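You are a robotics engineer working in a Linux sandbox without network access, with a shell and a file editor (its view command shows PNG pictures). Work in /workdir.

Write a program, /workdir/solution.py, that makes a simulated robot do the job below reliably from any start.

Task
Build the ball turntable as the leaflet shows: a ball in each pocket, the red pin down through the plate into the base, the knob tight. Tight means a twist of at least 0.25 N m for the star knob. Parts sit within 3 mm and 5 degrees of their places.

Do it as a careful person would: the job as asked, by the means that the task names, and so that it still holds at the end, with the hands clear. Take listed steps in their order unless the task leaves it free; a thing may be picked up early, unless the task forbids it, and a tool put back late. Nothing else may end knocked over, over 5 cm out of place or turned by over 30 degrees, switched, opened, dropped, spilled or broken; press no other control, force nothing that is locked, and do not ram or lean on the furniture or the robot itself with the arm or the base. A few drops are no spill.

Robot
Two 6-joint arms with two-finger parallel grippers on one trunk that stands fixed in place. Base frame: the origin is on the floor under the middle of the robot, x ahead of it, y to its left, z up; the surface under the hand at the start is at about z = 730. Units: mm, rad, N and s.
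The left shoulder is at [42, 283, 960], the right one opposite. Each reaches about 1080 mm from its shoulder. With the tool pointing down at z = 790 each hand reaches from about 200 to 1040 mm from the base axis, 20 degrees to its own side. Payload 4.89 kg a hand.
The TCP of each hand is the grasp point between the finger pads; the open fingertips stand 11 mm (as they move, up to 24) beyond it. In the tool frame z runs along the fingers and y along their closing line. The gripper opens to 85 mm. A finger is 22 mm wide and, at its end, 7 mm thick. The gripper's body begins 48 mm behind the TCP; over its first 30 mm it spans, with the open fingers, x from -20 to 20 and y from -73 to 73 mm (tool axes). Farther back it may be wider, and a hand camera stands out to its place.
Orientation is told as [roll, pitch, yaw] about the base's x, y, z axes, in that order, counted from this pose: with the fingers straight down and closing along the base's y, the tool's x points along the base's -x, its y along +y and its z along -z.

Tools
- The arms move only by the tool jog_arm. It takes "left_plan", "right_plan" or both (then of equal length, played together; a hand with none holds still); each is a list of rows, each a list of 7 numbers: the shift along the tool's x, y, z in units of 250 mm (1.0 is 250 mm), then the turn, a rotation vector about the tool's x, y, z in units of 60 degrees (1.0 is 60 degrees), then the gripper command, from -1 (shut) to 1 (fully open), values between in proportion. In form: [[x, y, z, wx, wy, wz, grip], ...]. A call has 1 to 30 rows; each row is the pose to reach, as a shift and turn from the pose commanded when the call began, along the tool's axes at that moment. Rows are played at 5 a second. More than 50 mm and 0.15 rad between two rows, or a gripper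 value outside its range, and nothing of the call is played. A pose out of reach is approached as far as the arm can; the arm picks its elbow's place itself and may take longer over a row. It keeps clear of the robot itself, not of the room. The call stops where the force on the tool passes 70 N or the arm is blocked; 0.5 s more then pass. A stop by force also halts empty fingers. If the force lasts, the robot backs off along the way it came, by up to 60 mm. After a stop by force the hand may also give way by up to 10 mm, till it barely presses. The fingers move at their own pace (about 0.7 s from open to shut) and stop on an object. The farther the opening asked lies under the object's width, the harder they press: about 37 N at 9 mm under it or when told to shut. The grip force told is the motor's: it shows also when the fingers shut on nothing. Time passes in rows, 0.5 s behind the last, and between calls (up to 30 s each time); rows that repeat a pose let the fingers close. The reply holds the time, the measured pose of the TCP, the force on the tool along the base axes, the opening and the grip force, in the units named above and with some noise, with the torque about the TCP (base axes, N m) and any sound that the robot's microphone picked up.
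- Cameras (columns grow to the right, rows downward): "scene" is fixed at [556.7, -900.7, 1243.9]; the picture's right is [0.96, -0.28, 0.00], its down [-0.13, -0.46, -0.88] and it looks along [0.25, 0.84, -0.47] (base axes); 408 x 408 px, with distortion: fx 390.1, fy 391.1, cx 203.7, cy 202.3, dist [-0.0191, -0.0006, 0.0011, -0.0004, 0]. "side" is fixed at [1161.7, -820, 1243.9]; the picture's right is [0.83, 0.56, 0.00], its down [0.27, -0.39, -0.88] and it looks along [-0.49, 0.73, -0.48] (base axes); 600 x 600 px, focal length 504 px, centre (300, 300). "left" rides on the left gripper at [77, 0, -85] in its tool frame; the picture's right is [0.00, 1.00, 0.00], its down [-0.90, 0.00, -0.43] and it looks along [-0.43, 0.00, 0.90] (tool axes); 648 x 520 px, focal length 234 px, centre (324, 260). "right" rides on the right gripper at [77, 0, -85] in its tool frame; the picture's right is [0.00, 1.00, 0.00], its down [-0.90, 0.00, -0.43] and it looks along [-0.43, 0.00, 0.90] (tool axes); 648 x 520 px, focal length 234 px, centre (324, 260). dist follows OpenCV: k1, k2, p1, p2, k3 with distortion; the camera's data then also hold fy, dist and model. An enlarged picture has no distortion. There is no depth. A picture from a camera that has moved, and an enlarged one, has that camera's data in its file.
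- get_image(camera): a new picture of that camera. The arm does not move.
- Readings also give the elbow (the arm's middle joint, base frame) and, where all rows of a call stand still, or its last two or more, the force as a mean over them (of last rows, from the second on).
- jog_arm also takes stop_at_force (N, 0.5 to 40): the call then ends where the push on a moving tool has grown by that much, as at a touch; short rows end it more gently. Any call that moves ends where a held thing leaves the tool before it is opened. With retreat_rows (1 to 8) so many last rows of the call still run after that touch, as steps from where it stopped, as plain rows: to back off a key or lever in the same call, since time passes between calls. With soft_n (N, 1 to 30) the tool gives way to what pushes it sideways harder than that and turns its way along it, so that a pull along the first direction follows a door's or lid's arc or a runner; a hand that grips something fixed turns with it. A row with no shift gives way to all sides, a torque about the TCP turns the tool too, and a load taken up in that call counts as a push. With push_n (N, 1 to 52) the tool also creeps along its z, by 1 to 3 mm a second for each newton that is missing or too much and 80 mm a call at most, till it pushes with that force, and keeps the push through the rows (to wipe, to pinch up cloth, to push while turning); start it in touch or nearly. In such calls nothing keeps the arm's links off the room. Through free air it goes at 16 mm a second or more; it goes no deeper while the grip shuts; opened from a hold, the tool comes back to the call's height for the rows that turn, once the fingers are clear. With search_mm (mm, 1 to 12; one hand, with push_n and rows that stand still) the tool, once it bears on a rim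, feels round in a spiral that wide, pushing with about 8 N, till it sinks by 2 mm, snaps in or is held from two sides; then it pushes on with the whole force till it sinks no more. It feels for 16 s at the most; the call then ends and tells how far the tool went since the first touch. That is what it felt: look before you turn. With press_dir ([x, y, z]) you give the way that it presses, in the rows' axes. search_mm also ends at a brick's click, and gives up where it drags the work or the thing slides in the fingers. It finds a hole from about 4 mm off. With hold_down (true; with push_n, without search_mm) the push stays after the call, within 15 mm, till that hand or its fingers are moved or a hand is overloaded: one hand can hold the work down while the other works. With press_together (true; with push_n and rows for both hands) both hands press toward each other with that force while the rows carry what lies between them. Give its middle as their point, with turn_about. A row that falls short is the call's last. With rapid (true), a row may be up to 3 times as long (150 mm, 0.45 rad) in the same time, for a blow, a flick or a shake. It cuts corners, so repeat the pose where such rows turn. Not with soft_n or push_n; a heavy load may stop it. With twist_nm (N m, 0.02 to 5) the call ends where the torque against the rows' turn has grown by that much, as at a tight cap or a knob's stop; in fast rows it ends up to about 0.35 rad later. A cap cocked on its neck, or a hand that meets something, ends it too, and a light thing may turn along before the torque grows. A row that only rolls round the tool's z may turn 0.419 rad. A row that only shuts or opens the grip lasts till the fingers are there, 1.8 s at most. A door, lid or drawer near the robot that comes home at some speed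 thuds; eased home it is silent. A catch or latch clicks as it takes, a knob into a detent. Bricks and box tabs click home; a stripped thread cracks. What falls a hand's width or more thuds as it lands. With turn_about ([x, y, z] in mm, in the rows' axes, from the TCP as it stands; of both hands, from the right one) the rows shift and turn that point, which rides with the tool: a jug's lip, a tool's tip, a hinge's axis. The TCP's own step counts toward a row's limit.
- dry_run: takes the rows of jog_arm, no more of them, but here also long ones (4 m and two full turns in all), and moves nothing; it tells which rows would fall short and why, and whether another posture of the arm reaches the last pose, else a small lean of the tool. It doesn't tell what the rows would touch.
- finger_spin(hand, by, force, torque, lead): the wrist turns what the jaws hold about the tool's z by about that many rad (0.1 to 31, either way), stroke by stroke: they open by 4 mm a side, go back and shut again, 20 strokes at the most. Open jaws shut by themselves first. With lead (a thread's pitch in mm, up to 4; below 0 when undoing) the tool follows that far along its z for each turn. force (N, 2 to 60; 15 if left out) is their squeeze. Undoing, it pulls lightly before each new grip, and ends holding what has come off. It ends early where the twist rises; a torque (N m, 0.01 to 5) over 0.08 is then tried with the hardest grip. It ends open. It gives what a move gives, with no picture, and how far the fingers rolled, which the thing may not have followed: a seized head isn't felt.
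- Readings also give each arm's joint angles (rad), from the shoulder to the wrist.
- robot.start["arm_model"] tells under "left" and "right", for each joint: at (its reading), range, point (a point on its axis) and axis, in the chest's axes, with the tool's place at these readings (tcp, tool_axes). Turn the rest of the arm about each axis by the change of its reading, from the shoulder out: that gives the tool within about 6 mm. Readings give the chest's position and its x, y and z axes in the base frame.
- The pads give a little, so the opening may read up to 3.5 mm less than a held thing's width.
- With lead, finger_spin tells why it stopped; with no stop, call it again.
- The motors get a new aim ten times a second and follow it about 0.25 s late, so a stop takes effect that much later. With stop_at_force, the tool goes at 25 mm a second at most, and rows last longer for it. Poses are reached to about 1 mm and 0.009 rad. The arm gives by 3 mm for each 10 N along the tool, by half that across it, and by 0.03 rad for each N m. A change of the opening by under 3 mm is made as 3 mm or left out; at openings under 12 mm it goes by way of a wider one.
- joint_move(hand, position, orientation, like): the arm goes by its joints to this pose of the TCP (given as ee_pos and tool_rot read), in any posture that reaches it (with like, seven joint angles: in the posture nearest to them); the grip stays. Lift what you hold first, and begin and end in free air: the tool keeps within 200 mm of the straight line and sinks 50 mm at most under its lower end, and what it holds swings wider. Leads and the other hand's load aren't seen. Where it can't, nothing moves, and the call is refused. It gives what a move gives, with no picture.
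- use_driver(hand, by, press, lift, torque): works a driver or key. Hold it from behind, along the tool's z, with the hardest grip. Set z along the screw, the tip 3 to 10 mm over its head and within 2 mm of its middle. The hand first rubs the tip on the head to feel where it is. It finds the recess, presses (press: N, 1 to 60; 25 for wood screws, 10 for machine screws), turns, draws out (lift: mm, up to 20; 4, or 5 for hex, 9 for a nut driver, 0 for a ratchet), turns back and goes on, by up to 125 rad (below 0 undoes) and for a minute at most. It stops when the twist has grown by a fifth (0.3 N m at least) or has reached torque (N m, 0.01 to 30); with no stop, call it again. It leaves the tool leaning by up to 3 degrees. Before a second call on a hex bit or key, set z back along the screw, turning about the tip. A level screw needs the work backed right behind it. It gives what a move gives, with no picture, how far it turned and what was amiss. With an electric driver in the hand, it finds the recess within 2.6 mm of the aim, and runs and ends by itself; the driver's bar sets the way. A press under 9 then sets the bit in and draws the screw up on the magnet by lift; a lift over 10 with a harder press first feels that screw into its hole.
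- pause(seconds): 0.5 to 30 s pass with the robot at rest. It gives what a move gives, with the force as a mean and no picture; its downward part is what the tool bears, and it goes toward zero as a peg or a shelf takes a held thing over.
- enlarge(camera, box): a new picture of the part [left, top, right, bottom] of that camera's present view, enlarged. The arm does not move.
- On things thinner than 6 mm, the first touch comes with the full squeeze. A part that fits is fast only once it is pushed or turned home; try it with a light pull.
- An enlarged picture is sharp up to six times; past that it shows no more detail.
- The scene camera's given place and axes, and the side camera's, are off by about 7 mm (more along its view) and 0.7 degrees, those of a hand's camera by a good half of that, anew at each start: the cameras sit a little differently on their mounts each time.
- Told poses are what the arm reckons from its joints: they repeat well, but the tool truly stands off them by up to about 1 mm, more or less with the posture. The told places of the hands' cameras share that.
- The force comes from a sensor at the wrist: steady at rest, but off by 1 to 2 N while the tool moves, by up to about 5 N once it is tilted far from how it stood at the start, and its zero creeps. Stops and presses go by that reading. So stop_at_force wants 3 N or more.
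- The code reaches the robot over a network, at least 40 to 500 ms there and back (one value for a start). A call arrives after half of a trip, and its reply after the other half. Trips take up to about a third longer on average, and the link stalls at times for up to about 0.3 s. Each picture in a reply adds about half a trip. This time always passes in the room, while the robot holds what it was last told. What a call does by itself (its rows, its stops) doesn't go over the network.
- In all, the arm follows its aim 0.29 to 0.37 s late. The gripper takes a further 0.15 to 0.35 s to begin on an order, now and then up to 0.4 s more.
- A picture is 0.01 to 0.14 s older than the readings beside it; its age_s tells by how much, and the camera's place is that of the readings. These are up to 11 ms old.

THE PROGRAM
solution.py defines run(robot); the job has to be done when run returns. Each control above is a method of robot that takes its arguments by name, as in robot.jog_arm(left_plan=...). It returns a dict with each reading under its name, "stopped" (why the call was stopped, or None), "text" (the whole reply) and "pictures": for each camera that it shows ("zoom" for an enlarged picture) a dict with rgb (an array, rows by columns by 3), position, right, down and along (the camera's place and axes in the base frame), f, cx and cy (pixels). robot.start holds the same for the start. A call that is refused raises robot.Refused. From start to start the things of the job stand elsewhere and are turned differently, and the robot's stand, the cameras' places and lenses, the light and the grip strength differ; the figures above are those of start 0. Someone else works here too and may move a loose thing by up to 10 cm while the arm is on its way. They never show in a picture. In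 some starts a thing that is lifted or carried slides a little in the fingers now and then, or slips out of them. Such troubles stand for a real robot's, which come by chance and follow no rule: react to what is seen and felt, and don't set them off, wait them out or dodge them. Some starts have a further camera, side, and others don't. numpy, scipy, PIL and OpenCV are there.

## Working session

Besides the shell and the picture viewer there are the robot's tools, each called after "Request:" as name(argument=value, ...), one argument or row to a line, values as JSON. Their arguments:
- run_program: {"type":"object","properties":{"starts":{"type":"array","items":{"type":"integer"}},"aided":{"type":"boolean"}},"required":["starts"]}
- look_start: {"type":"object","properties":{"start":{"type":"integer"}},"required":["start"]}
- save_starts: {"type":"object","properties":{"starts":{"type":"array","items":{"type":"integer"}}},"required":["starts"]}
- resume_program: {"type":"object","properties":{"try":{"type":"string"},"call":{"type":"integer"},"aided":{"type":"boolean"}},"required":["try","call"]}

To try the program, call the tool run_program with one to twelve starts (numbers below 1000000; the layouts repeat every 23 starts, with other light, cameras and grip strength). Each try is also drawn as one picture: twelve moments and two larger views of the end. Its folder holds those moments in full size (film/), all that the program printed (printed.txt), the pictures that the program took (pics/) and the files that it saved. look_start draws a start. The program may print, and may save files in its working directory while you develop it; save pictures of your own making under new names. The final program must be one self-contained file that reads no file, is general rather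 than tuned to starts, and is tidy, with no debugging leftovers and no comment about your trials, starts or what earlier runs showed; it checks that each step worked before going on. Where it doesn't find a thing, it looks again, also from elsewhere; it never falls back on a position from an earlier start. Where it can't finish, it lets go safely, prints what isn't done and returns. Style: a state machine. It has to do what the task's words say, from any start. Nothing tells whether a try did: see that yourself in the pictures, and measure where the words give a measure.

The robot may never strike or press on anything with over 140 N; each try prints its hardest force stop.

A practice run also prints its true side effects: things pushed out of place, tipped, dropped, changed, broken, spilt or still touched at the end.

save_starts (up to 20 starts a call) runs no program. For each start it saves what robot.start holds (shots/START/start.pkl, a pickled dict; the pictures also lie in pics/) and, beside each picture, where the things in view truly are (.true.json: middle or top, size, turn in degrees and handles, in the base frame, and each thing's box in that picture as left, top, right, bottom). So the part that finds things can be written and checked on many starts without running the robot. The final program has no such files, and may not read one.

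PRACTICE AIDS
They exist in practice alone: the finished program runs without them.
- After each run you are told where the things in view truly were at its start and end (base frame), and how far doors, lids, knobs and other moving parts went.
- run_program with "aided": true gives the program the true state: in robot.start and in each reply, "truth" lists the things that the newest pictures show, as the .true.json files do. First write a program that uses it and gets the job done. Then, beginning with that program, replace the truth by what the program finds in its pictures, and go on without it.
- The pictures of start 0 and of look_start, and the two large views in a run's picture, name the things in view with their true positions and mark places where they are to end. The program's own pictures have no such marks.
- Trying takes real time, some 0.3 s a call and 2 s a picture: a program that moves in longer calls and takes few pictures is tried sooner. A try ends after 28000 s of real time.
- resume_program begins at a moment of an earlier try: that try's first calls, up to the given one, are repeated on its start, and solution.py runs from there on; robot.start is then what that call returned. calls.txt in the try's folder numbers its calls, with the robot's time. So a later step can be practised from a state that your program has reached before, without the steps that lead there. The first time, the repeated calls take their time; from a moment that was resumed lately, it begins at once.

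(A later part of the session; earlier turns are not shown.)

```bash
cd /workdir && cat src/50_table.py src/60_plan.py src/65_bench.py
```

```text
# ---------------------------------------------------------------------------- the table

CELL = 2.0
MAP = np.stack(np.meshgrid(np.arange(480, 1160, CELL), np.arange(-640, 640, CELL), [TABLE],
                           indexing="ij"), axis=-1)[:, :, 0]


def rim_scores(part, views, foot, blur=1.4):
    """For each cell of the map, how well the edges round it match the part's rim."""
    rim, signed = part.cue.points, part.cue.contrast is not None
    directions, seen = np.zeros(MAP.shape[:2], complex), np.zeros(MAP.shape[:2])
    for view in views:
        image = view.colours(MAP + (foot + rim[0, 2]) * UP)
        slopes = np.gradient(image, axis=0) + 1j * np.gradient(image, axis=1)
        slope = slopes @ part.cue.contrast if signed else np.sqrt(slopes ** 2 @ BRIGHT)
        seen += np.isfinite(slope)
        slope = np.nan_to_num(slope)
        slope /= np.abs(slope) + 0.05
        directions += slope if signed else slope ** 2
    directions /= seen + 0.5

    half = int((length(rim[:, :2]).max() + 3 * blur) / CELL) + 2
    scores = []
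    for yaw in np.arange(0, part.period, 10 * DEG) if part is KNOB else [0.0]:
        points = (rim[:, 0] + 1j * rim[:, 1]) * np.exp(1j * yaw) / CELL
        normals = np.exp(1j * np.angle(1j * (np.roll(points, -1) - np.roll(points, 1))))
        kernel = np.zeros((2 * half + 1,) * 2, complex)
        cells = tuple(np.round(axis).astype(int) + half for axis in (points.real, points.imag))
        np.add.at(kernel, cells, (normals if signed else normals ** 2) / len(points))
        kernel = ndimage.gaussian_filter(kernel, blur / CELL)
        scores.append(sum(cv2.filter2D(take(directions), -1, take(kernel)) for take in (np.real, np.imag)))
    return np.max(scores, axis=0)


def gleam(views, foot):
    """How much brighter than its surroundings a colourless spot is, as a steel ball is."""
    centre, gleams = foot + BALL_RADIUS * UP, []
    for view in views:
        square = turn(swing(UP, unit(view.camera.pos - centre))).T
        inside = view.colours(centre + np.vstack([circle(r, count=12) for r in (1.5, 3.5, 5.5)]) @ square)
        around = view.colours(centre + circle(14.0, count=24) @ square)
        if np.isfinite(inside).all() and np.isfinite(around).all():
            tint = abs(np.median(inside[:, 0] - inside[:, 2]))
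            gleams.append(np.quantile(inside @ BRIGHT, 0.8) - np.quantile(around[:, 2], 0.7)
                          - max(0.0, 2 * tint - 0.4))
    return np.median(gleams) if gleams else 0.0


def emptiness(view, foot):
    """1 if the far wall of a pocket shows cream, 0 if a ball hides it; nan if the view can't tell."""
    sight = unit(foot - view.camera.pos)
    if not np.cos(55 * DEG) < -sight[2] < np.cos(18 * DEG):
        return np.nan
    far = heading(bearing(sight) + np.radians(np.arange(-24, 25, 6)))
    wall = view.colours(foot + BALL_RADIUS * far + 4.5 * UP) @ YELLOW
    middle = view.colours(foot + circle(2.0, BALL_RADIUS, 9)) @ YELLOW
    cage = view.colours(foot + circle(13.0, CAGE_DISC, 24)) @ YELLOW
    if not np.isfinite(wall + middle).all() or np.isfinite(cage).sum() < 12:
        return np.nan
    return (np.median(wall) - np.median(middle)) / max(0.1, np.nanquantile(cage, 0.7) - np.median(middle))


def find(part, views, known, count=1):
    """Up to `count` such parts on the table, away from the things that are known."""
    scores = rim_scores(part, views, part.foot)
    for thing in known:
        scores[apart(MAP, thing.pose.pos) < thing.part.radius + 0.5 * part.radius] = 0
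    peaks = np.argwhere((scores == ndimage.maximum_filter(scores, 9)) & (scores > 0.08))
    found = []
    for i, j in peaks[np.argsort(-scores[tuple(peaks.T)])][:count + 7]:
        foot = MAP[i, j] + part.foot * UP
        showing = [view for view in views if view.shows(foot + part.cue.points[0, 2] * UP)]
        if showing:
            found.append(locate(part, showing, upright(foot), 4.5))
            if part is BALL:
                found[-1].support += 0.3 * gleam(showing, foot) - 0.15
    return sorted((thing for thing in found if thing.support > 0.33), key=lambda t: -t.support)[:count]


def surface(thing):
    """Points on the top and sides of a thing."""
    if thing.part is BALL:
        rings = [circle(BALL_RADIUS * np.cos(a), BALL_RADIUS * (1 + np.sin(a)), 30)
                 for a in np.linspace(0, np.pi / 2, 8)]
        return thing.pose.pos + np.vstack(rings)
    rings = []
    for radius, bottom, top in thing.part.profile:
        rings += [circle(radius, z, int(2.5 * radius) + 6) for z in np.arange(top, bottom, -4.0)]
        rings += [circle(r, top, int(1.5 * r) + 4) for r in np.arange(radius - 4, 0, -4.0)]
    return thing.pose.outer(np.vstack(rings))


def clutter_map(view, things):
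    """For each pixel: 1 on something unknown, -1 on the bare table, 0 where it can't be told."""
    colours = np.log(view.rgb + 10)
    brightness = colours @ BRIGHT
    tints = colours - brightness[..., None]
    grey = (length(tints) < 0.15) & (view.clear > 0)
    if not grey.any():
        return np.zeros_like(view.clear)
    odd = length(tints - np.median(tints[grey], axis=0)) > 0.16
    odd |= brightness > np.median(brightness[grey]) + 0.6
    verdict = np.where(odd, 1, -1).astype(np.float32) * view.clear
    for thing in things:
        for radius, bottom, top in thing.part.profile:
            rims = np.vstack([circle(radius + 2, bottom - 1, 24), circle(radius + 2, top + 1, 24)])
            view.paint(verdict, thing.pose.outer(rims))
    return verdict


def clutter(views, things):
    """Points in everything on the table that is not a part, carved out with the views."""
    verdicts = [clutter_map(view, things) for view in views]
    points, layers = MAP.reshape(-1, 3), []
    for z in np.arange(2.0, 36.0, 4.0):
        said = np.array([sample(verdict, view.project(points + z * UP), 0.0)
                         for view, verdict in zip(views, verdicts)])
        points = points[(said.max(axis=0) > 0.5) & (said.min(axis=0) > -0.5)]
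        if not len(points):
            break
        layers.append(points + z * UP)
    return np.vstack(layers or [np.zeros((0, 3))])


# ---------------------------------------------------------------------------- planning grips

YAWS = np.arange(0, 360, 10) * DEG
LEANS = np.array([0, 5, 10, 15, 20, 25, 30, 35, 40, 45]) * DEG


def clearance(pose, openings, obstacles):
    """The gap between the hand, at any of these openings, and the obstacle points."""
    local = pose.inner(obstacles)[:, None]
    gaps = [30.0]
    for opening in openings:
        for low, high in zip(*gripper_boxes(opening)):
            gaps.append(length(np.maximum(np.maximum(low - local, local - high), 0)).min(initial=30.0))
    return min(gaps)


def lowest(pose, opening):
    return pose.outer(box_corners(*gripper_boxes(opening)))[..., 2].min()


def open_for(part):
    """The opening with which the fingers come down round a part."""
    return part.width + (12.0 if part is BALL else 18.0)


def let_go_of(part):
    return part.width + (4.5 if part is BALL else 10.0)


def cheapest(options, extra_cost):
    """The best of (cost, option) pairs, where a costly check may add to each cost; or None."""
    best, best_cost = None, np.inf
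    for cost, option in sorted(options, key=lambda pair: pair[0]):
        if cost >= best_cost:
            break
        cost += extra_cost(option)
        if cost < best_cost:
            best, best_cost = option, cost
    return best


def effort(hand, pose):
    """A cost that prefers fingers straight down, the wrist mid-range and the elbow bent."""
    return (np.arccos(min(1.0, -pose.axis[2])) / (5 * DEG) + 0.5 * hand.posture(pose)[1] ** 2
            + max(0.0, 25 - hand.spare_reach(pose)) / 10)


def workable(hand, pose):
    return hand.reaches(pose) and hand.reaches(pose.raised_to(CRUISE), SPARE_REACH / 2)


def grip_poses(hand, thing):
    """Poses of the tool that would hold a standing part, each with a cost."""
    part = thing.part
    point = thing.pose.pos + part.grip_height * UP
    outward = hand.outward(point)
    if part is BALL:
        rotations = [tool_rotation(yaw, lean, outward) for yaw in outward + YAWS for lean in LEANS]
    else:
        yaws = thing.pose.yaw + np.arange(15, 360, 30) * DEG if part is KNOB else outward + YAWS
        rotations = [tool_rotation(yaw, lean, yaw) for yaw in yaws for lean in np.append(LEANS, -LEANS[1:])]
    for rot in rotations:
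        for sideways in (0.0, -4.0, 4.0) if part is BALL else (0.0,):
            slope_x, slope_y, slope_z = rot[2]
            room = (part.grip_height - part.grip_floor - HALF_PAD * abs(slope_x) - sideways * slope_x
                    - (open_for(part) / 2 + 8) * abs(slope_y))
            depth = min(part.grip_depth, room / -slope_z)
            pose = Pose(point - rot @ [sideways, 0.0, fingertip(part.width) - depth], rot)
            if depth >= part.grip_depth / 2 and workable(hand, pose):
                yield effort(hand, pose) + abs(sideways) / 2 + (part.grip_depth - depth), pose


def release_poses(hand, part, held, foot):
    """Poses of the tool that put the held part upright at `foot`, each with a cost."""
    outward = hand.outward(foot)
    if part is BALL:
        centre = held.outer(BALL_RADIUS * UP)
        rotations = [tool_rotation(yaw, lean, outward) for yaw in outward + YAWS for lean in LEANS[:6]]
        poses = [Pose(foot + BALL_RADIUS * UP - rot @ centre, rot) for rot in rotations]
    else:
        poses = [upright(foot, yaw) @ held.inverse() for yaw in np.arange(0, 360, 5) * DEG]
    return [(effort(hand, pose), pose) for pose in poses if workable(hand, pose)]


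def plan_grip(hands, thing, obstacles, destination, straight=False):
    """A hand and a pose to take the thing with, such that it can go to the destination."""
    part = thing.part
    obstacles = obstacles[apart(obstacles, thing.pose.pos) < 140]
    onward = {}

    def extra_cost(option):
        hand, pose = option
        key = (hand.name, 0 if part is BALL else round(pose.rot[2, 0], 2))
        if key not in onward:
            releases = release_poses(hand, part, pose.inverse() @ thing.pose, destination)
            onward[key] = min((cost for cost, _ in releases), default=np.inf)
        if onward[key] == np.inf or lowest(pose, open_for(part)) < TABLE + 1.5:
            return np.inf
        gap = clearance(pose, (open_for(part), part.width), obstacles)
        return onward[key] + (np.inf if gap < 0.5 else max(0.0, 7 - gap) ** 2 / 2)

    return cheapest([(cost, (hand, pose)) for hand in hands for cost, pose in grip_poses(hand, thing)
                     if not straight or pose.axis[2] < -0.9999], extra_cost)


def plan_release(hand, part, held, feet, obstacles, preference=lambda pose: 0.0):
    """The index of one of the places `feet`, and the pose in which to let the part go there.

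    Where the fingers have no room at the very bottom, it is let go from just above.
    """
    drops = np.arange(0.0, 12.5, 1.5) if part in (BALL, WASHER) else [0.0]
    options = [(cost + preference(pose) + 1.5 * drop, (index, pose.shifted(drop * UP)))
               for index, foot in enumerate(feet) for cost, pose in release_poses(hand, part, held, foot)
               for drop in drops]
    obstacles = obstacles[apart(obstacles, np.mean(feet, axis=0)) < 180]

    def extra_cost(option):
        pose = option[1]
        near = obstacles[obstacles[:, 2] > lowest(pose, part.width) - 3]
        gap = clearance(pose, (let_go_of(part), part.width), near)
        return np.inf if gap < 0.7 else 2 * max(0.0, 2.5 - gap)

    return cheapest(options, extra_cost)


# ---------------------------------------------------------------------------- what is where

FLAT = np.array([5.0, 5.0, 0.0, 0.0, 0.0, 0.0])
FREE = np.array([5.0, 5.0, 5.0, 0.1, 0.1, 0.3])
SEATS = {CAGE: BASE_TOP, BALL: BASE_TOP, PLATE: PLATE_SEAT, PIN: PIN_SEAT, WASHER: WASHER_SEAT,
         KNOB: KNOB_SEAT}


class Bench:
    """The turntable as far as it is built, and what else is on the table."""

    def __init__(self):
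        self.base = None
        self.fitted = {}            # part: thing, for all but the balls
        self.filled = set()         # numbers of the pockets with a ball
        self.loose = []             # things that wait on the table
        self.clutter = np.zeros((0, 3))

    def missing(self, part):
        """How many of this part are yet to be fitted."""
        return len(POCKETS) - len(self.filled) if part is BALL else int(part not in self.fitted)

    def on_spindle(self, height):
        return self.base.pose.pos + height * UP

    def seat(self, part):
        """Where the foot of a part is to be."""
        return self.base.pose.outer(SEATS[part] * UP + (INDEX_HOLE if part is PIN else 0.0))

    def pocket(self, number):
        return at_height(self.fitted[CAGE].pose.outer(POCKETS[number]), TABLE + BASE_TOP)

    def rims(self):
        """Points round the turntable, to frame a picture."""
        return self.base.pose.outer(np.vstack([circle(75.0, z, 12) for z in (0.0, PLATE_SEAT + PLATE_DISC)]))

    def assembly(self):
        balls = [Thing(BALL, upright(self.pocket(number))) for number in self.filled]
        return [self.base, *self.fitted.values(), *balls]

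    def obstacles(self, but=None):
        things = [thing for thing in self.assembly() + self.loose if thing is not but]
        return np.vstack([self.clutter] + [surface(thing) for thing in things])

    def free_spot(self, part):
        """A bare place on the table, on the robot's side of the turntable."""
        obstacles, base = self.obstacles(), self.base.pose.pos
        spots = [base + distance * heading(angle) for distance in (140, 170, 200, 230)
                 for angle in np.radians(np.arange(80, 281, 10))]
        spots = [spot for spot in spots if spot[0] > TABLE_EDGE + part.radius + 30]
        return max(spots, key=lambda spot: min(apart(obstacles, spot).min(), part.radius + 45)
                   - 0.05 * apart(spot, base - [150, 0, 0]))

    def see_table(self, views):
        """Finds all that is yet to be fitted, and what is in the way."""
        self.loose = []
        for part in (CAGE, PLATE, PIN, WASHER, KNOB, BALL):
            if self.missing(part):
                self.loose += find(part, views, self.assembly() + self.loose, self.missing(part))
        self.clutter = clutter(views, self.assembly() + self.loose)
        for thing in self.loose:
            if thing.part is WASHER:    # its stand is thin, and the washer hides the room round it
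                self.clutter = self.clutter[(apart(self.clutter, thing.pose.pos) > 39)
                                            | (self.clutter[:, 2] < TABLE + 5)]

    def outlines(self, eye):
        """The outlines of what is built so far that are centred on the spindle."""
        if PLATE in self.fitted:
            top, lines = PLATE_SEAT, plate_outlines(eye - PLATE_SEAT * UP)[:2]
        elif CAGE in self.fitted:
            top, lines = BASE_TOP, cage_outlines(eye - BASE_TOP * UP)[:2]
        else:
            return base_outlines(eye)
        lines = [Outline(line.points + top * UP, line.contrast, line.shown) for line in lines]
        return lines if PLATE in self.fitted else lines + [base_rim(eye)]

    def see_turntable(self, views, guess=None):
        """Brings the place of the turntable up to date."""
        guess = self.base.pose if guess is None else Pose(guess, self.base.pose.rot)
        seen = locate(BASE, views, guess, 12.0, FLAT, self.outlines)
        if seen.support < 0.35:
            raise Setback("the turntable is not where it was")
        shift = seen.pose.pos - self.base.pose.pos
        for thing in (self.base, *self.fitted.values()):
            thing.pose = thing.pose.shifted(shift)

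    def see_hole(self, views, thing):
        """Brings up to date how the base or the plate is turned."""
        pose = red_mark(views, thing.pose, BASE_MARK if thing is self.base else PLATE_MARK)
        if pose is None:
            raise Setback(f"the hole in the {thing.part.name} is not in sight")
        thing.pose = pose

    def see_side_mark(self, views):
        """The same for the base under the plate, if the mark on its side shows."""
        self.base.pose = red_mark(views, self.base.pose, SIDE_MARK) or self.base.pose

    def see_cage(self, views):
        """Brings up to date how the cage is turned."""
        cage = self.fitted[CAGE]
        seen = locate(CAGE, views, cage.pose, 3.0)
        if seen.support < 0.35:
            raise Setback("the cage is not where it was")
        cage.pose = upright(seen.pose.pos, cage.pose.yaw + wrap(seen.pose.yaw - cage.pose.yaw, CAGE.period))

    def see_pockets(self, views):
        """Brings up to date which pockets have a ball. Returns the numbers of those in sight."""
        self.see_cage(views)
        for view in views:
            view.hide(Thing(SPINDLE, self.base.pose))
        in_sight = set()
        for number in range(len(POCKETS)):
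            verdicts = np.array([emptiness(view, self.pocket(number)) for view in views])
            if np.isfinite(verdicts).any():
                in_sight.add(number)
                (self.filled.add if np.nanmean(verdicts) < 0.5 else self.filled.discard)(number)
        return in_sight

    def see_fitted(self, part, views):
        """Checks that a part is on its seat. Returns it as seen."""
        seen = locate(part, views, Pose(self.seat(part), self.fitted[part].pose.rot), 4.0, FREE)
        if seen.support < 0.35 or length(seen.pose.pos - self.seat(part)) > 2.5:
            raise Setback(f"the {part.name} is not on its seat")
        return seen
```

```bash
cd /workdir && cat src/70_job.py
```

```text
# ---------------------------------------------------------------------------- the job

# Where each camera stands for the survey: ahead, to its own side, height, and the tool's lean.
SURVEY = [(645, 300, 1110, 10), (645, 60, 1110, 10), (800, 60, 1030, 16), (800, 300, 1030, 16)]
# Views of the base for the calibration: distance, then the wrist's roll, lean and aside in degrees.
CALIBRATION = [(195, -90, 0, 0), (280, -20, 0, 35), (210, 0, 35, 0), (240, 20, 0, -35), (195, 90, 0, 0)]
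IN_HAND = np.array([3.0, 0.3, 3.0, 0.004, 0.06, 0.1])
THREAD_PITCH = 1.5
TIGHTENING_TORQUE = 0.6     # N m; the twist peaks higher than what stays, and 0.25 must stay
SETBACKS_A_STEP = 6


@dataclass
class Load:
    """A part in the fingers."""
    hand: Hand
    part: Part
    held: Pose          # in the tool's frame
    tries: int = 0

    @property
    def thing(self):
        return Thing(self.part, self.hand.pose @ self.held)

    @property
    def gripped(self):
        return self.part.width - 5 < self.hand.width < self.part.width + 4.5

    def check(self):
        if not self.gripped:
            raise Setback(f"the fingers don't hold the {self.part.name}")

    def carry_height(self):
        return max(CRUISE, self.hand.pose.pos[2] + TABLE + SPINDLE_TOP + 10 - self.thing.pose.pos[2])

    def see(self):
        """Brings up to date how the part sits in the fingers, for it may have slid."""
        self.check()
        hand, part, guess = self.hand, self.part, self.thing.pose
        view = hand.look_at(guess.outer(np.outer([0, part.height], UP)), part.radius + 10)
        pose, support = fit(part.outlines, [view], guess, IN_HAND, 4.0, hand.pose.rot, part.grip_height)
        if support > 0.5:
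            self.held = hand.pose.inverse() @ pose

    def standing_at(self, foot):
        """The tool's pose, turned as little as may be, in which the part stands at `foot`."""
        rot = turn(swing((self.hand.aim @ self.held).axis, UP)) @ self.hand.aim.rot
        return Pose(foot - rot @ self.held.pos, rot)

    def look_past(self, target, margin):
        view = self.hand.look_at(target, margin)
        view.hide(self.thing)
        return view


class Job:
    """The state machine. Each state is a method that returns the next state."""

    def __init__(self, robot):
        self.robot = robot
        self.hands = [Hand(robot, "left"), Hand(robot, "right")]
        self.bench = Bench()
        self.load = None
        self.surveys = 0
        self.setbacks = 0           # since the last step that worked
        self.done = set()           # the states without a part that have had their turn

    def run(self):
        state = self.survey
        while state:
            try:
                state = state()
            except (Setback, self.robot.Refused) as trouble:
                print(f"{state.__name__}: {trouble}")
                self.setbacks += 1
                if state == self.give_up:
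                    return
                state = self.recover if self.setbacks < SETBACKS_A_STEP else self.give_up

    def plan(self):
        """The leaflet's steps in their order: parts to fit, and states."""
        return [CAGE, BALL, self.count_balls, PLATE, self.line_up_holes, PIN, WASHER, KNOB,
                self.tighten, self.straighten_pin]

    def to_do(self):
        return [step for step in self.plan()
                if (self.bench.missing(step) if isinstance(step, Part) else step not in self.done)]

    def next_step(self):
        steps = self.to_do()
        if not steps:
            return self.finish
        return self.take if isinstance(steps[0], Part) else steps[0]

    def worked(self, state=None):
        self.setbacks = 0
        self.done.add(state)
        return self.next_step

    def fitter(self, part):
        return {CAGE: self.fit_disc, BALL: self.fit_ball, PLATE: self.fit_disc, PIN: self.fit_pin,
                WASHER: self.fit_washer, KNOB: self.start_knob}[part]

    def use(self, hand):
        """Gets the other arm out of the way."""
        for other in self.hands:
            if other is not hand:
                other.park()
        return hand

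    def main_hand(self):
        """The hand that works on the spindle with its fingers straight down."""
        pose = Pose(self.bench.on_spindle(100.0), POINTING_DOWN)
        return max(self.hands, key=lambda hand: hand.spare_reach(pose))

    # -- looking round

    def survey(self):
        bench, views = self.bench, []
        shift = 45.0 * heading(2.4 * self.surveys) * (self.surveys > 0)
        self.surveys += 1
        for hand in self.hands:
            self.use(hand).set_opening(FULL_OPENING)
            for ahead, aside, height, lean in SURVEY:
                rot = tool_rotation(0.0, lean * DEG)
                camera = shift + [ahead, np.sign(hand.shoulder[1]) * aside - 50.0, height]
                hand.travel(hand.within_reach(Pose(camera - rot @ CAMERA, rot)))
                views.append(hand.look([104, 0, 544, 353]))
        scores = rim_scores(PLATE, views, PLATE_SEAT) if PLATE in bench.fitted else rim_scores(BASE, views, 0.0)
        place = MAP[np.unravel_index(scores.argmax(), scores.shape)]
        if bench.base is None:
            if scores.max() < 0.1:
                raise Setback("no base in sight")
            bench.base = Thing(BASE, self.calibrate_cameras(upright(place)))
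            for view in views:
                view.correct(view.hand.mount_error, view.hand.frame_error)
        else:
            bench.see_turntable(views, place)
        if CAGE in bench.fitted and PLATE not in bench.fitted:
            bench.see_pockets(self.pocket_views(self.main_hand()))
        bench.see_table(views)
        return self.next_step

    def pocket_views(self, hand):
        """Two slanting views of the cage; between them they show every pocket."""
        self.use(hand)
        return [hand.inspect(self.bench.rims(), 5.0, 210.0, roll, 18 * DEG) for roll in (-0.8, 0.8)]

    def turntable_views(self, hand):
        """One view from the side and one from above, with the base's place brought up to date."""
        hand.opening = FULL_OPENING
        views = [hand.inspect(self.bench.rims(), 8.0, 220.0, lean=lean) for lean in (33 * DEG, 0.0)]
        self.bench.see_turntable(views)
        self.bench.see_side_mark(views[:1])
        return views

    def calibrate_cameras(self, base):
        """Finds how the hand cameras sit, and brings both arms to one frame, that of the base."""
        common = None
        for hand in reversed(self.hands):
            self.use(hand)
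            views = [hand.inspect(base.outer(BASE_TOP * UP), 90.0, distance, *np.radians(angles))
                     for distance, *angles in CALIBRATION]
            result = calibrate(hand, views, base)
            if result is None:
                raise Setback("the views of the base don't agree")
            mount_error, seen = result
            common = at_height(seen.pos, TABLE) if common is None else common
            hand.set_errors(mount_error, hand.frame_error + seen.pos - common)
        return upright(common)

    # -- taking and putting down

    def take(self):
        """Takes the part that is due; one that can't go straight to its seat is moved first."""
        bench, part = self.bench, self.to_do()[0]
        things = sorted((thing for thing in bench.loose if thing.part is part), key=lambda t: -t.pose.pos[1])
        if not things:
            raise Setback(f"no {part.name} in sight")
        hands = [self.main_hand()] if part is KNOB else self.hands
        for thing in things:
            plan = plan_grip(hands, thing, bench.obstacles(but=thing), bench.seat(part), part is KNOB)
            if plan:
                self.pick_up(thing, *plan)
                return self.fitter(part)
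        plan = plan_grip(self.hands, things[0], bench.obstacles(but=things[0]), bench.free_spot(part))
        if not plan:
            raise Setback(f"no way to take the {part.name}")
        self.setbacks += 1
        self.pick_up(things[0], *plan)
        return self.set_down

    def pick_up(self, thing, hand, pose):
        """Looks closely, grips the thing and lifts it."""
        part = thing.part
        self.use(hand).opening = open_for(part)
        for height, radius in ((CRUISE, 12.0), (pose.pos[2] + max(12, part.height - part.grip_floor + 8), 4.0)):
            hand.travel(pose.raised_to(height), min(CRUISE, height))
            seen = locate(part, [hand.look_at(thing.middle, part.radius + 2 * radius)], thing.pose, radius)
            if seen.support < 0.35:
                raise Setback(f"the {part.name} is not where it was")
            spin = wrap(seen.pose.yaw - thing.pose.yaw, part.period) if part.period else 0.0
            moved = Pose(seen.pose.pos, turn(spin * UP) @ thing.pose.rot)
            pose, thing.pose = moved @ thing.pose.inverse() @ pose, moved
        if hand.move(pose.raised_to(height), pose, step=5.0, stop_at_force=5.0):
            raise Setback(f"the fingers met something over the {part.name}")
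        hand.set_opening(0.0)
        load = Load(hand, part, hand.pose.inverse() @ thing.pose)
        load.held.pos[1] -= load.held.outer(part.grip_height * UP)[1]
        load.check()
        self.load = load
        self.bench.loose.remove(thing)
        hand.move(pose.shifted(8 * UP), step=8.0)

    def hover(self, foot, preference=lambda pose: 0.0, stand_off=0.0):
        """Carries the load to above `foot`. Returns the pose in which to let it go."""
        load, hand = self.load, self.load.hand
        load.check()
        plan = plan_release(hand, load.part, load.held, [foot], self.bench.obstacles(), preference)
        if plan is None:
            raise Setback(f"no way to put the {load.part.name} down")
        height = load.carry_height()
        above = plan[1].raised_to(height)
        if stand_off:
            side = unit(at_height(above.rot[:, 1], 0.0))
            hand.travel(max((above.shifted(k * stand_off * side) for k in (-1, 1)),
                            key=lambda pose: min(hand.spare_reach(pose), 10) - 0.01 * apart(pose.pos, hand.aim.pos)), height, 30.0)
            self.bench.see_turntable([load.look_past(self.bench.on_spindle(BASE_TOP), 85.0)])
        hand.travel(hand.within_reach(above), height, 30.0)
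        return plan[1]

    def lower(self, entry, bottom, force=8.0):
        """Lowers the load in through `entry` until its foot is at `bottom`."""
        load, hand = self.load, self.load.hand
        first, last = load.standing_at(entry), load.standing_at(bottom)
        hand.move(first.shifted(4 * UP), step=8.0, stop_at_force=force)
        load.check()
        hand.move(last.shifted(-1.0 * UP), step=3.0, stop_at_force=force)
        load.check()
        short = hand.pose.pos[2] - last.pos[2]
        if short > 2.5:
            raise Setback(f"the {load.part.name} stops {short:.0f} mm short of its place")

    def let_go(self):
        """Opens the fingers and rises. Returns the hand and the thing that it left."""
        hand, thing = self.load.hand, self.load.thing
        self.load = None
        hand.set_opening(let_go_of(thing.part))
        hand.rise(max(CRUISE, hand.aim.pos[2] + 35))
        return hand, thing

    def set_down(self):
        """Stands the load on a bare place where it can be taken anew."""
        load, spot = self.load, self.bench.free_spot(self.load.part)
        self.hover(spot)
        if load.part is not BALL:
            load.see()
        load.hand.move(load.standing_at(spot + 12 * UP), step=20.0)
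        load.hand.move(load.standing_at(spot - 2 * UP), step=2.5, stop_at_force=3.0)
        thing = self.let_go()[1]
        self.bench.loose.append(Thing(thing.part, upright(spot, thing.pose.yaw)))
        return self.next_step

    # -- the steps of the leaflet

    def fit_disc(self):
        """The cage or the plate goes over the spindle."""
        bench, part = self.bench, self.load.part
        self.hover(bench.seat(part), stand_off=part.radius + 62)
        self.load.see()
        self.lower(bench.on_spindle(SPINDLE_TOP), bench.seat(part))
        return self.leave_seated()

    def leave_seated(self):
        """Lets go of the load on its seat, and checks that it stays there."""
        bench = self.bench
        hand, thing = self.let_go()
        part = thing.part
        bench.fitted[part] = Thing(part, upright(bench.seat(part), thing.pose.yaw))
        try:
            bench.see_fitted(part, [hand.inspect(bench.fitted[part].middle, part.radius + 15, roll=roll) for roll in (-0.5, 0.5)])
        except Setback:
            del bench.fitted[part]
            raise
        return self.worked()

    def fit_ball(self):
        bench, load, hand = self.bench, self.load, self.load.hand
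        empty = sorted(set(range(len(POCKETS))) - bench.filled)
        plan = plan_release(hand, BALL, load.held, [bench.pocket(n) for n in empty], bench.obstacles())
        if plan is None:
            raise Setback("no way to put the ball down")
        number, pose = empty[plan[0]], plan[1]
        planned = bench.pocket(number)
        hand.travel(hand.within_reach(pose.raised_to(CRUISE)), step=30.0)
        load.check()
        bench.see_cage([load.look_past(bench.seat(BALL), 70.0)])
        pose = pose.shifted(bench.pocket(number) - planned)
        hand.move(pose.shifted(45 * UP), step=20.0)
        hand.move(pose, step=5.0, stop_at_force=4.0)
        load.check()
        if hand.pose.pos[2] > pose.pos[2] + 9:
            raise Setback("the ball stops short of its pocket")
        self.let_go()
        if number not in bench.see_pockets([hand.look_at(bench.seat(BALL), 70.0)]):
            bench.see_pockets(self.pocket_views(hand))
        if number not in bench.filled:
            raise Setback("the ball is not in its pocket")
        return self.worked()

    def count_balls(self):
        """A last look at the pockets and at the base's hole, before the plate covers them."""
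        bench, views = self.bench, self.pocket_views(self.main_hand())
        bench.see_turntable(views)
        bench.see_hole(views, bench.base)
        if len(bench.see_pockets(views) & bench.filled) < len(POCKETS):
            raise Setback("not every pocket shows a ball")
        return self.worked(self.count_balls)

    def line_up_holes(self):
        """Turns the plate by its hub until its hole is over that of the base."""
        bench, hand = self.bench, self.use(self.main_hand())
        plate = bench.fitted[PLATE]
        for _ in range(4):
            bench.see_hole(self.turntable_views(hand), plate)
            angle = wrap(bench.base.pose.yaw - plate.pose.yaw)
            if abs(angle) < 1.0 * DEG:
                return self.worked(self.line_up_holes)
            point = plate.pose.pos + (PLATE.grip_floor + 1 + fingertip(PLATE.width)) * UP
            start, end = (Pose(point, tool_rotation(hand.outward(point) + k * angle / 2)) for k in (-1, 1))
            self.grip_in_place(hand, PLATE, start)
            hand.play(hand.line(start, end, 5.0, 0.08) + [end] * 3)
            hand.set_opening(let_go_of(PLATE))
            hand.rise()
        raise Setback("the holes don't line up")

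    def grip_in_place(self, hand, part, pose):
        hand.opening = open_for(part)
        hand.travel(pose.raised_to(CRUISE + 10), CRUISE + 10)
        if hand.move(pose, step=5.0, stop_at_force=5.0):
            raise Setback(f"the fingers met something over the {part.name}")
        hand.set_opening(0.0)
        Load(hand, part, pose).check()

    def fit_pin(self):
        bench, load, plate = self.bench, self.load, self.bench.fitted[PLATE]
        self.hover(bench.seat(PIN))
        load.see()
        views = [load.look_past(plate.pose.pos, 85.0)]
        bench.see_turntable(views)
        bench.see_hole(views, plate)
        hole = plate.pose.outer(INDEX_HOLE + PLATE_DISC * UP)
        self.lower(hole, hole - 12 * UP)
        self.lower(bench.seat(PIN) + 10 * UP, bench.seat(PIN))
        return self.leave_seated()

    def fit_washer(self):
        bench, load = self.bench, self.load
        drop = (self.hover(bench.seat(WASHER)) @ load.held).pos[2] - bench.seat(WASHER)[2]
        load.see()
        bench.see_turntable([load.look_past(bench.seat(PLATE), 85.0)])
        self.lower(bench.on_spindle(SPINDLE_TOP), bench.seat(WASHER) + drop * UP)
        return self.leave_seated()

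    def start_knob(self):
        """Sets the knob on the thread and turns it on until it holds."""
        bench, load, hand = self.bench, self.load, self.load.hand
        self.hover(bench.on_spindle(SPINDLE_TOP), lambda pose: 3 * (hand.posture(pose)[1] - 2.4) ** 2)
        load.see()
        bench.see_turntable([load.look_past(bench.seat(PLATE), 85.0)])
        pose = load.standing_at(bench.on_spindle(SPINDLE_TOP))
        hand.move(pose.shifted(3 * UP), step=8.0)
        hand.move(pose.shifted(-9 * UP), step=1.5, stop_at_force=4.0)
        load.check()
        hand.play([Pose(hand.aim.pos, hand.aim.rot @ turn(angle * UP)) for angle in np.arange(0.15, 2.5, 0.15)], push_n=4.0)
        hand.play([Pose(hand.aim.pos, hand.aim.rot @ turn(angle * UP)) for angle in np.arange(0.15, 2.5, 0.15)], push_n=4.0)
        hand.play([hand.aim.shifted(2.5 * UP)] * 3)
        hand.play([hand.aim.shifted(-2 * UP)] * 3)
        bench.fitted[KNOB] = load.thing
        self.load = None
        return self.worked()

    def tighten(self):
        bench, hand = self.bench, self.main_hand()
        for _ in range(6):
            reply = self.robot.finger_spin(hand=hand.name, by=31.0, force=15.0, torque=TIGHTENING_TORQUE,
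                                           lead=THREAD_PITCH)
            hand.follow(reply, lost_track=True)
            hand.opening = hand.width
            if reply["stopped"]:
                break
        hand.rise(CRUISE + 10)
        bench.fitted[KNOB] = bench.see_fitted(KNOB, [hand.inspect(bench.seat(KNOB) + 20 * UP, 35.0, lean=lean) for lean in (0.0, 35 * DEG)])
        return self.worked(self.tighten)

    def straighten_pin(self):
        """The knob may have dragged the plate along and tilted the pin; the fingers set it upright."""
        bench, hand = self.bench, self.use(self.main_hand())
        for _ in range(4):
            views = self.turntable_views(hand)
            place = Pose(bench.seat(PIN), bench.base.pose.rot)
            pin = locate(PIN, views, place, 8.0, FREE)
            off = place.inner(pin.pose.outer(PIN.grip_height * UP)) - PIN.grip_height * UP
            print("pin off", off.round(1), round(pin.support, 2))
            if pin.support > 0.35 and length(off) < 1.6:
                return self.worked(self.straighten_pin)
            point = place.pos + (PIN.grip_floor + 1 + fingertip(PIN.width)) * UP
            self.grip_in_place(hand, PIN, Pose(point, tool_rotation(hand.outward(point) + wrap(place.yaw - hand.outward(point), np.pi))))
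            hand.set_opening(let_go_of(PIN))
            hand.rise(CRUISE + 10)
        raise Setback("the pin doesn't stay upright")

    # -- ends and setbacks

    def recover(self):
        """Goes on with what a hand still holds; else gets the hands clear and looks afresh."""
        reply = self.robot.pause(seconds=1.0)
        for hand in self.hands:
            hand.follow(reply, lost_track=False)
        load = self.load
        if load and load.gripped:
            load.tries += 1
            load.hand.rise(load.carry_height())
            return self.fitter(load.part) if load.tries < 3 else self.set_down
        self.clear_hands()
        return self.survey

    def clear_hands(self):
        self.load = None
        for hand in self.hands:
            if hand.opening < hand.width - 2:
                hand.set_opening(min(hand.width + 8, FULL_OPENING))
            hand.rise(CRUISE + 10)

    def finish(self):
        for hand in self.hands:
            hand.park()
        print("The turntable is built.")

    def give_up(self):
        names = [f"fit the {step.name}" if isinstance(step, Part) else step.__name__.replace("_", " ")
                 for step in self.to_do()]
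        print("Not done: " + ", ".join(names))
        if self.load and self.load.gripped:
            self.set_down()
        self.clear_hands()
        for hand in self.hands:
            hand.park()


def run(robot):
    Job(robot).run()
```

```bash
cd /workdir; ls dev runs; cat dev/hook.py dev/rec.py dev/x.py dev/resume.py dev/ev.sh
```

```text
dev:
cal0.pkl
cal0.py
cal1.py
collect.py
core.py
data.py
dims.py
ev.sh
exlib.py
hook.py
hook7.py
hook8.py
mk7.py
mont.py
rec.py
resume.py
s7.pkl
snap_.py
t1.py
t2.py
t3.py
t_b.py
t_ball.py
t_d.py
t_f.py
t_k.py
t_k2.py
t_k3.py
t_m.py
t_p.py
t_p2.py
t_p3.py
t_s.py
t_w.py
t_w2.py
t_w3.py
t_w4.py
t_w5.py
t_x.py
x.py

runs:
002_start0
003_start0
004_start0
005_start0
006_start0
006_start26
006_start29
006_start34
007_start0
008_start0
009_start0
010_start0
011_start0
012_start1
012_start2
012_start3
012_start4
013_start46
013_start47
013_start48
013_start49
013_start50
013_start51
013_start52
013_start53
013_start54
013_start55
013_start56
013_start57
014_start50
015_start69
015_start71
015_start72
015_start74
015_start76
015_start78
015_start80
NAMES=dict(base='turntable base',cage='ball cage',plate='turntable plate',ball='steel ball',pin='index pin',washer='thrust washer',knob='star knob')
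np.set_printoptions(suppress=True, precision=1, linewidth=200)
import sys, base64, builtins, traceback
PARTS = {p.name: p for p in (BASE, CAGE, PLATE, BALL, PIN, WASHER, KNOB)}
def flat(x, job):
    if isinstance(x, Part): return ('Part', x.name)
    if isinstance(x, Hand): return ('Hand', x.name)
    if isinstance(x, (Pose, Thing, Load, Bench)): return (type(x).__name__, {k: flat(v, job) for k, v in vars(x).items()})
    if isinstance(x, dict): return ('dict', [(flat(k, job), flat(v, job)) for k, v in x.items()])
    if isinstance(x, (list, set)): return (type(x).__name__, [flat(v, job) for v in x])
    if callable(x): return ('state', x.__name__)
    return ('v', x)
def unflat(x, job):
    k, v = x
    if k == 'Part': return PARTS[v]
    if k == 'Hand': return [h for h in job.hands if h.name == v][0]
    if k == 'dict': return {unflat(a, job): unflat(b, job) for a, b in v}
    if k in ('list', 'set'): return getattr(builtins, k)(unflat(a, job) for a in v)
    if k == 'state': return getattr(job, v, None)
    if k == 'v': return v
    o = object.__new__(globals()[k]); o.__dict__.update({a: unflat(b, job) for a, b in v.items()}); return o
def run(robot):
    r = Recorder(robot); S = pickle.loads(zlib.decompress(base64.b64decode(SNAP))) if 'SNAP' in globals() else None
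    if S: r.start = S['start']; r.n = S['n']
    pickle.dump(dict({k: v for k, v in r.start.items() if k != 'pictures'}, focals={n: r.start['pictures'][n]['f'] for n in ('left', 'right')}), r.f)
    job = Job(r); r.hands = job.hands; r.job = job
    def say(*a): print('#', *a, file=r.log, flush=True)
    r.say = say
    def true(thing):
        c = [t for t in (r.truth or []) if t['name'] == NAMES[thing.part.name]]
        t = min(c, key=lambda t: length(np.array(t['centre']) - thing.middle)) if c else None
        return t and (np.array(t['centre']) - thing.middle, t['tilt'], t['yaw'])
    def tilt(p): return round(np.degrees(np.arccos(min(1, p.axis[2]))), 1)
    g = globals(); loc, see, look = locate, Load.see, Hand.look
    def locate2(part, views, guess, radius, *a, **k):
        t = loc(part, views, guess, radius, *a, **k); who = sys._getframe(1).f_code.co_name
        if who not in ('find', '<listcomp>'): say('seen', who, part.name, t.pose.pos, 'moved', t.pose.pos - guess.pos, 'sup', round(t.support, 2), 'tilt', tilt(t.pose), 'truth-', true(t))
        return t
    def see2(self, *a):
        old = self.thing; res = see(self, *a)
        say('held', self.part.name, 'fit-exp', self.thing.middle - old.middle, 'tilt', tilt(old.pose), tilt(self.thing.pose), 'truth-exp', true(old))
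        return res
    def tagged(self, box):
        f = sys._getframe(1); names = []
        while f and len(names) < 4:
            if f.f_code.co_name not in ('look_at', 'run', '<module>', '<listcomp>', 'inspect', 'see2', 'wrapped'): names.append(f.f_code.co_name)
            f = f.f_back
        r.tag = '<'.join(n for n in names if not n.startswith('_')); return look(self, box)
    g['locate'], Load.see, Hand.look = locate2, see2, tagged
    def printed(*a): say('PRINT', *a)
    g['print'] = lambda *a, **k: builtins.print(*a, **k) if k else printed(*a)
    snaps = open('snap.pkl', 'wb')
    start = dict({k: v for k, v in r.start.items() if k != 'truth'}, pictures={n: dict(rgb=np.broadcast_to(np.uint8(0), (520, 648, 1)), f=r.start['pictures'][n]['f']) for n in ('left', 'right')})
    def wrap_state(name):
        f = getattr(Job, name)
        def wrapped(self):
            say('STATE', name, r.n)
            pickle.dump(dict(n=r.n, state=name, z=zlib.compress(pickle.dumps(dict(n=r.n, state=name, start=start, job={k: flat(v, job) for k, v in vars(job).items() if k not in ('robot', 'hands')},
                hands=[{k: flat(v, job) for k, v in vars(h).items() if k != 'robot'} for h in job.hands])))), snaps); snaps.flush()
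            try: return f(self)
            finally:
                if name == 'survey': say('loose', [(t.part.name, [int(x) for x in t.pose.pos], round(float(t.support), 2), tilt(t.pose)) for t in job.bench.loose])
        wrapped.__name__ = name; setattr(Job, name, wrapped)
    for name in ('survey', 'take', 'set_down', 'fit_disc', 'fit_ball', 'count_balls', 'line_up_holes', 'fit_pin', 'fit_washer', 'start_knob', 'tighten', 'straighten_pin', 'recover', 'give_up', 'finish'):
        if hasattr(Job, name): wrap_state(name)
    if S:
        vars(job).update({k: unflat(v, job) for k, v in S['job'].items()})
        for h, d in zip(job.hands, S['hands']): vars(h).update({k: unflat(v, job) for k, v in d.items()})
        first = getattr(job, globals().get('STATE') or S['state'])
        def once(): del job.survey; return first
        job.survey = once
    r.inject = g.get('INJECT')
    if 'EXPERIMENT' in g: return EXPERIMENT(job, r, say)
    job.run()
    say('END', [(t['name'].split()[-1], t['centre'], t['yaw'], t['tilt']) for t in (r.truth or [])])


# ======== development hooks ========
import pickle, time, os, zlib
class Recorder:
    inject = None
    def __init__(s, robot):
        s.r = robot; s.start = robot.start; s.Refused = robot.Refused; s.n = 0; s.last = robot.start; s.tag = ''; s.h = 'right'
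        s.log = open('log.txt', 'w'); s.f = open('data.pkl', 'wb'); s.truth = robot.start.get('truth'); s.t0 = time.time(); s.known = {}; s.rel = None
    def watch(s):
        load = s.job.load; held = None
        if load:
            c = [t for t in s.truth if t['name'] == NAMES[load.part.name]]
            h = load.hand; tool = Pose(np.array(s.last[h.name + '_ee_pos']) - h.frame_error, Rotation.from_euler('xyz', s.last[h.name + '_tool_rot']).as_matrix() @ POINTING_DOWN)
            if c:
                held = min(c, key=lambda t: length(t['centre'] - tool.pos)); rel = tool.inner(np.array(held['centre']))
                if s.rel is not None and s.rel[0] is load and length(rel - s.rel[1]) > 1.8: s.say('SLID', load.part.name, s.rel[1], '->', rel, held['centre'], 'tilt', held['tilt']); s.rel = None
                if s.rel is None or s.rel[0] is not load: s.rel = (load, rel)
        for t in s.truth:
            c = np.array(t['centre']); old = s.known.setdefault(t['name'], [])
            if not old or min(length(c - o) for o in old) > 3:
                if t is not held and len(old) >= (8 if 'steel' in t['name'] else 1): s.say('MOVED', t['name'], t['centre'], t['yaw'], t['tilt'], 'last', old[-1] if 'steel' not in t['name'] else '')
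                old.append(c)
    def __getattr__(s, name):
        def call(**kw):
            load = s.job.load
            if name == 'jog_arm' and load and s.inject and load.hand.name + '_plan' in kw: s.inject(s, load, kw[load.hand.name + '_plan'], kw)
            r = getattr(s.r, name)(**kw); s.n += 1
            if r.get('truth') is not None: s.truth = r['truth']
            opts = {k.replace('_plan', ''): (len(v) if k.endswith('plan') else v) for k, v in kw.items()}
            if 't' in r:
                s.last = r
                h = s.h = kw.get('hand') or ('left' if 'left_plan' in kw else 'right' if 'right_plan' in kw else s.h)
                extra = [l for l in r['text'].split('\n') if not l.startswith(('t:', 'left_', 'right_', 'chest', 'left joints', 'right joints', 'stopped'))]
                print(s.n, r['t'], name.replace('jog_arm', ''), opts, r[h + '_ee_pos'], r[h + '_tool_rot'], 'F', r[h + '_ft_force'], 'M', r[h + '_moment'], 'w', r[h + '_width'], r[h + '_grip_force'], r['stopped'] or '', *[e for e in extra if e != r['stopped']], file=s.log, flush=True)
            else:
                print(s.n, name, s.tag, f'[{time.time() - s.t0:.0f}s]', file=s.log, flush=True)
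            if r.get('truth') is not None: s.watch()
            load = s.job.load
            for k, p in (r.get('pictures') or {}).items():
                p = dict(p); p['png'] = cv2.imencode('.png', p.pop('rgb'))[1]
                pickle.dump(dict(n=s.n, tag=s.tag, camera=kw.get('camera'), pic=p, truth=r.get('truth'), last={k: v for k, v in s.last.items() if k not in ('pictures', 'truth', 'text')},
                                 err={h.name: (h.mount_error, h.frame_error) for h in s.hands}, load=load and (load.part.name, load.held.pos.copy(), load.held.rot.copy())), s.f); s.f.flush()
            return r
        return call
RNG = {}
def INJECT(r, load, rows, kw):
    if len(rows) >= 7 and not getattr(load, 'hit', 0):
        load.hit = 1; k = int(RNG['r'].integers(0, max(1, len(rows) - 4)))
        for row in rows[k:k + 4]: row[6] = 2 * (load.part.width + 7) / 85 - 1
        r.say('INJECT', load.part.name, k, len(rows), load.thing.middle)
def EXPERIMENT(job, r, say):
    RNG['r'] = np.random.default_rng(int(abs(r.start['left_ee_pos'][0] * 100)))
    job.survey(); bench = job.bench
    for part in (PIN, WASHER, KNOB, BALL, BALL, BALL, CAGE, PLATE):
        try:
            things = [t for t in bench.loose if t.part is part]; thing = things[RNG['r'].integers(len(things))]
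            plan = plan_grip(job.hands, thing, bench.obstacles(but=thing), bench.seat(part))
            job.pick_up(thing, *plan); job.hover(bench.seat(part))
        except Exception as e: say('EXC', repr(e)[:90])
        r.pause(seconds=4.0); job.clear_hands()
    try: job.survey()
    except Setback as e: say(e)
    T = {}
    for hand in job.hands:
        job.use(hand).travel(hand.within_reach(Pose(np.array([700, hand.shoulder[1] * .5, 1050.]), POINTING_DOWN))); hand.look([0, 0, 648, 520])
        for t in r.truth: T[t['name'], tuple(t['centre'])] = t
    for t in T.values():
        say('TRUE', t['name'], t['centre'], t['yaw'], t['tilt'])
        c = np.array(t['centre'])
        if t['name'] in NAMES.values() and 'base' not in t['name'] and ('steel' not in t['name'] or c[2] > 741) and c[2] > 725:
            hand = job.use(max(job.hands, key=lambda h: h.spare_reach(Pose(c + 100 * UP, POINTING_DOWN))))
            try: CLOSE(hand, c + RNG['r'].uniform(-8, 8, 3), max(t['size']) / 2 + 25)
            except Setback as e: say(e)
def CLOSE(hand, c, m): return [hand.inspect(c, m, 200.0, roll, lean) for roll, lean in ((-1.2, 0), (0, 25 * DEG), (1.2, 0))]
# usage: resume.py RUN N [STATE] [extra.py]  -> builds solution.py that resumes from the snapshot at call N
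import sys,pickle,base64,subprocess
f=open(f'/workdir/runs/{sys.argv[1]}/snap.pkl','rb'); S=None
while True:
    try: d=pickle.load(f)
    except Exception: break
    if d['n']==int(sys.argv[2]): S=S or d
print(S['state'])
extra=[a for a in sys.argv[3:] if a.endswith('.py')]; st=[a for a in sys.argv[3:] if not a.endswith('.py')]
open('/workdir/dev/snap_.py','w').write(f"SNAP='{base64.b64encode(S['z']).decode()}'\nSTATE={(st or [None])[0]!r}\n")
subprocess.run(['/workdir/build.sh','dev/snap_.py',*extra,'dev/hook.py'])
#!/bin/bash
# events of runs
for d in "$@"; do echo "== $d $(grep -c . runs/$d/calls.txt)"; grep -E '^# (PRINT|SLID|MOVED)' runs/$d/log.txt | grep -Ev 'MOVED steel ball \[(8[0-9][0-9]).0, [-0-9.]*, 7(59|60)|MOVED ball cage \[8[45]|MOVED (thrust washer|star knob) \[8[45]..., [-0-9.]*, (79|8)|SLID knob.* \[8[45]..., [-0-9.]*, 8[123]|MOVED index pin \[78' | cut -c3-170 | uniq -c | head -${N:-14}; done
```

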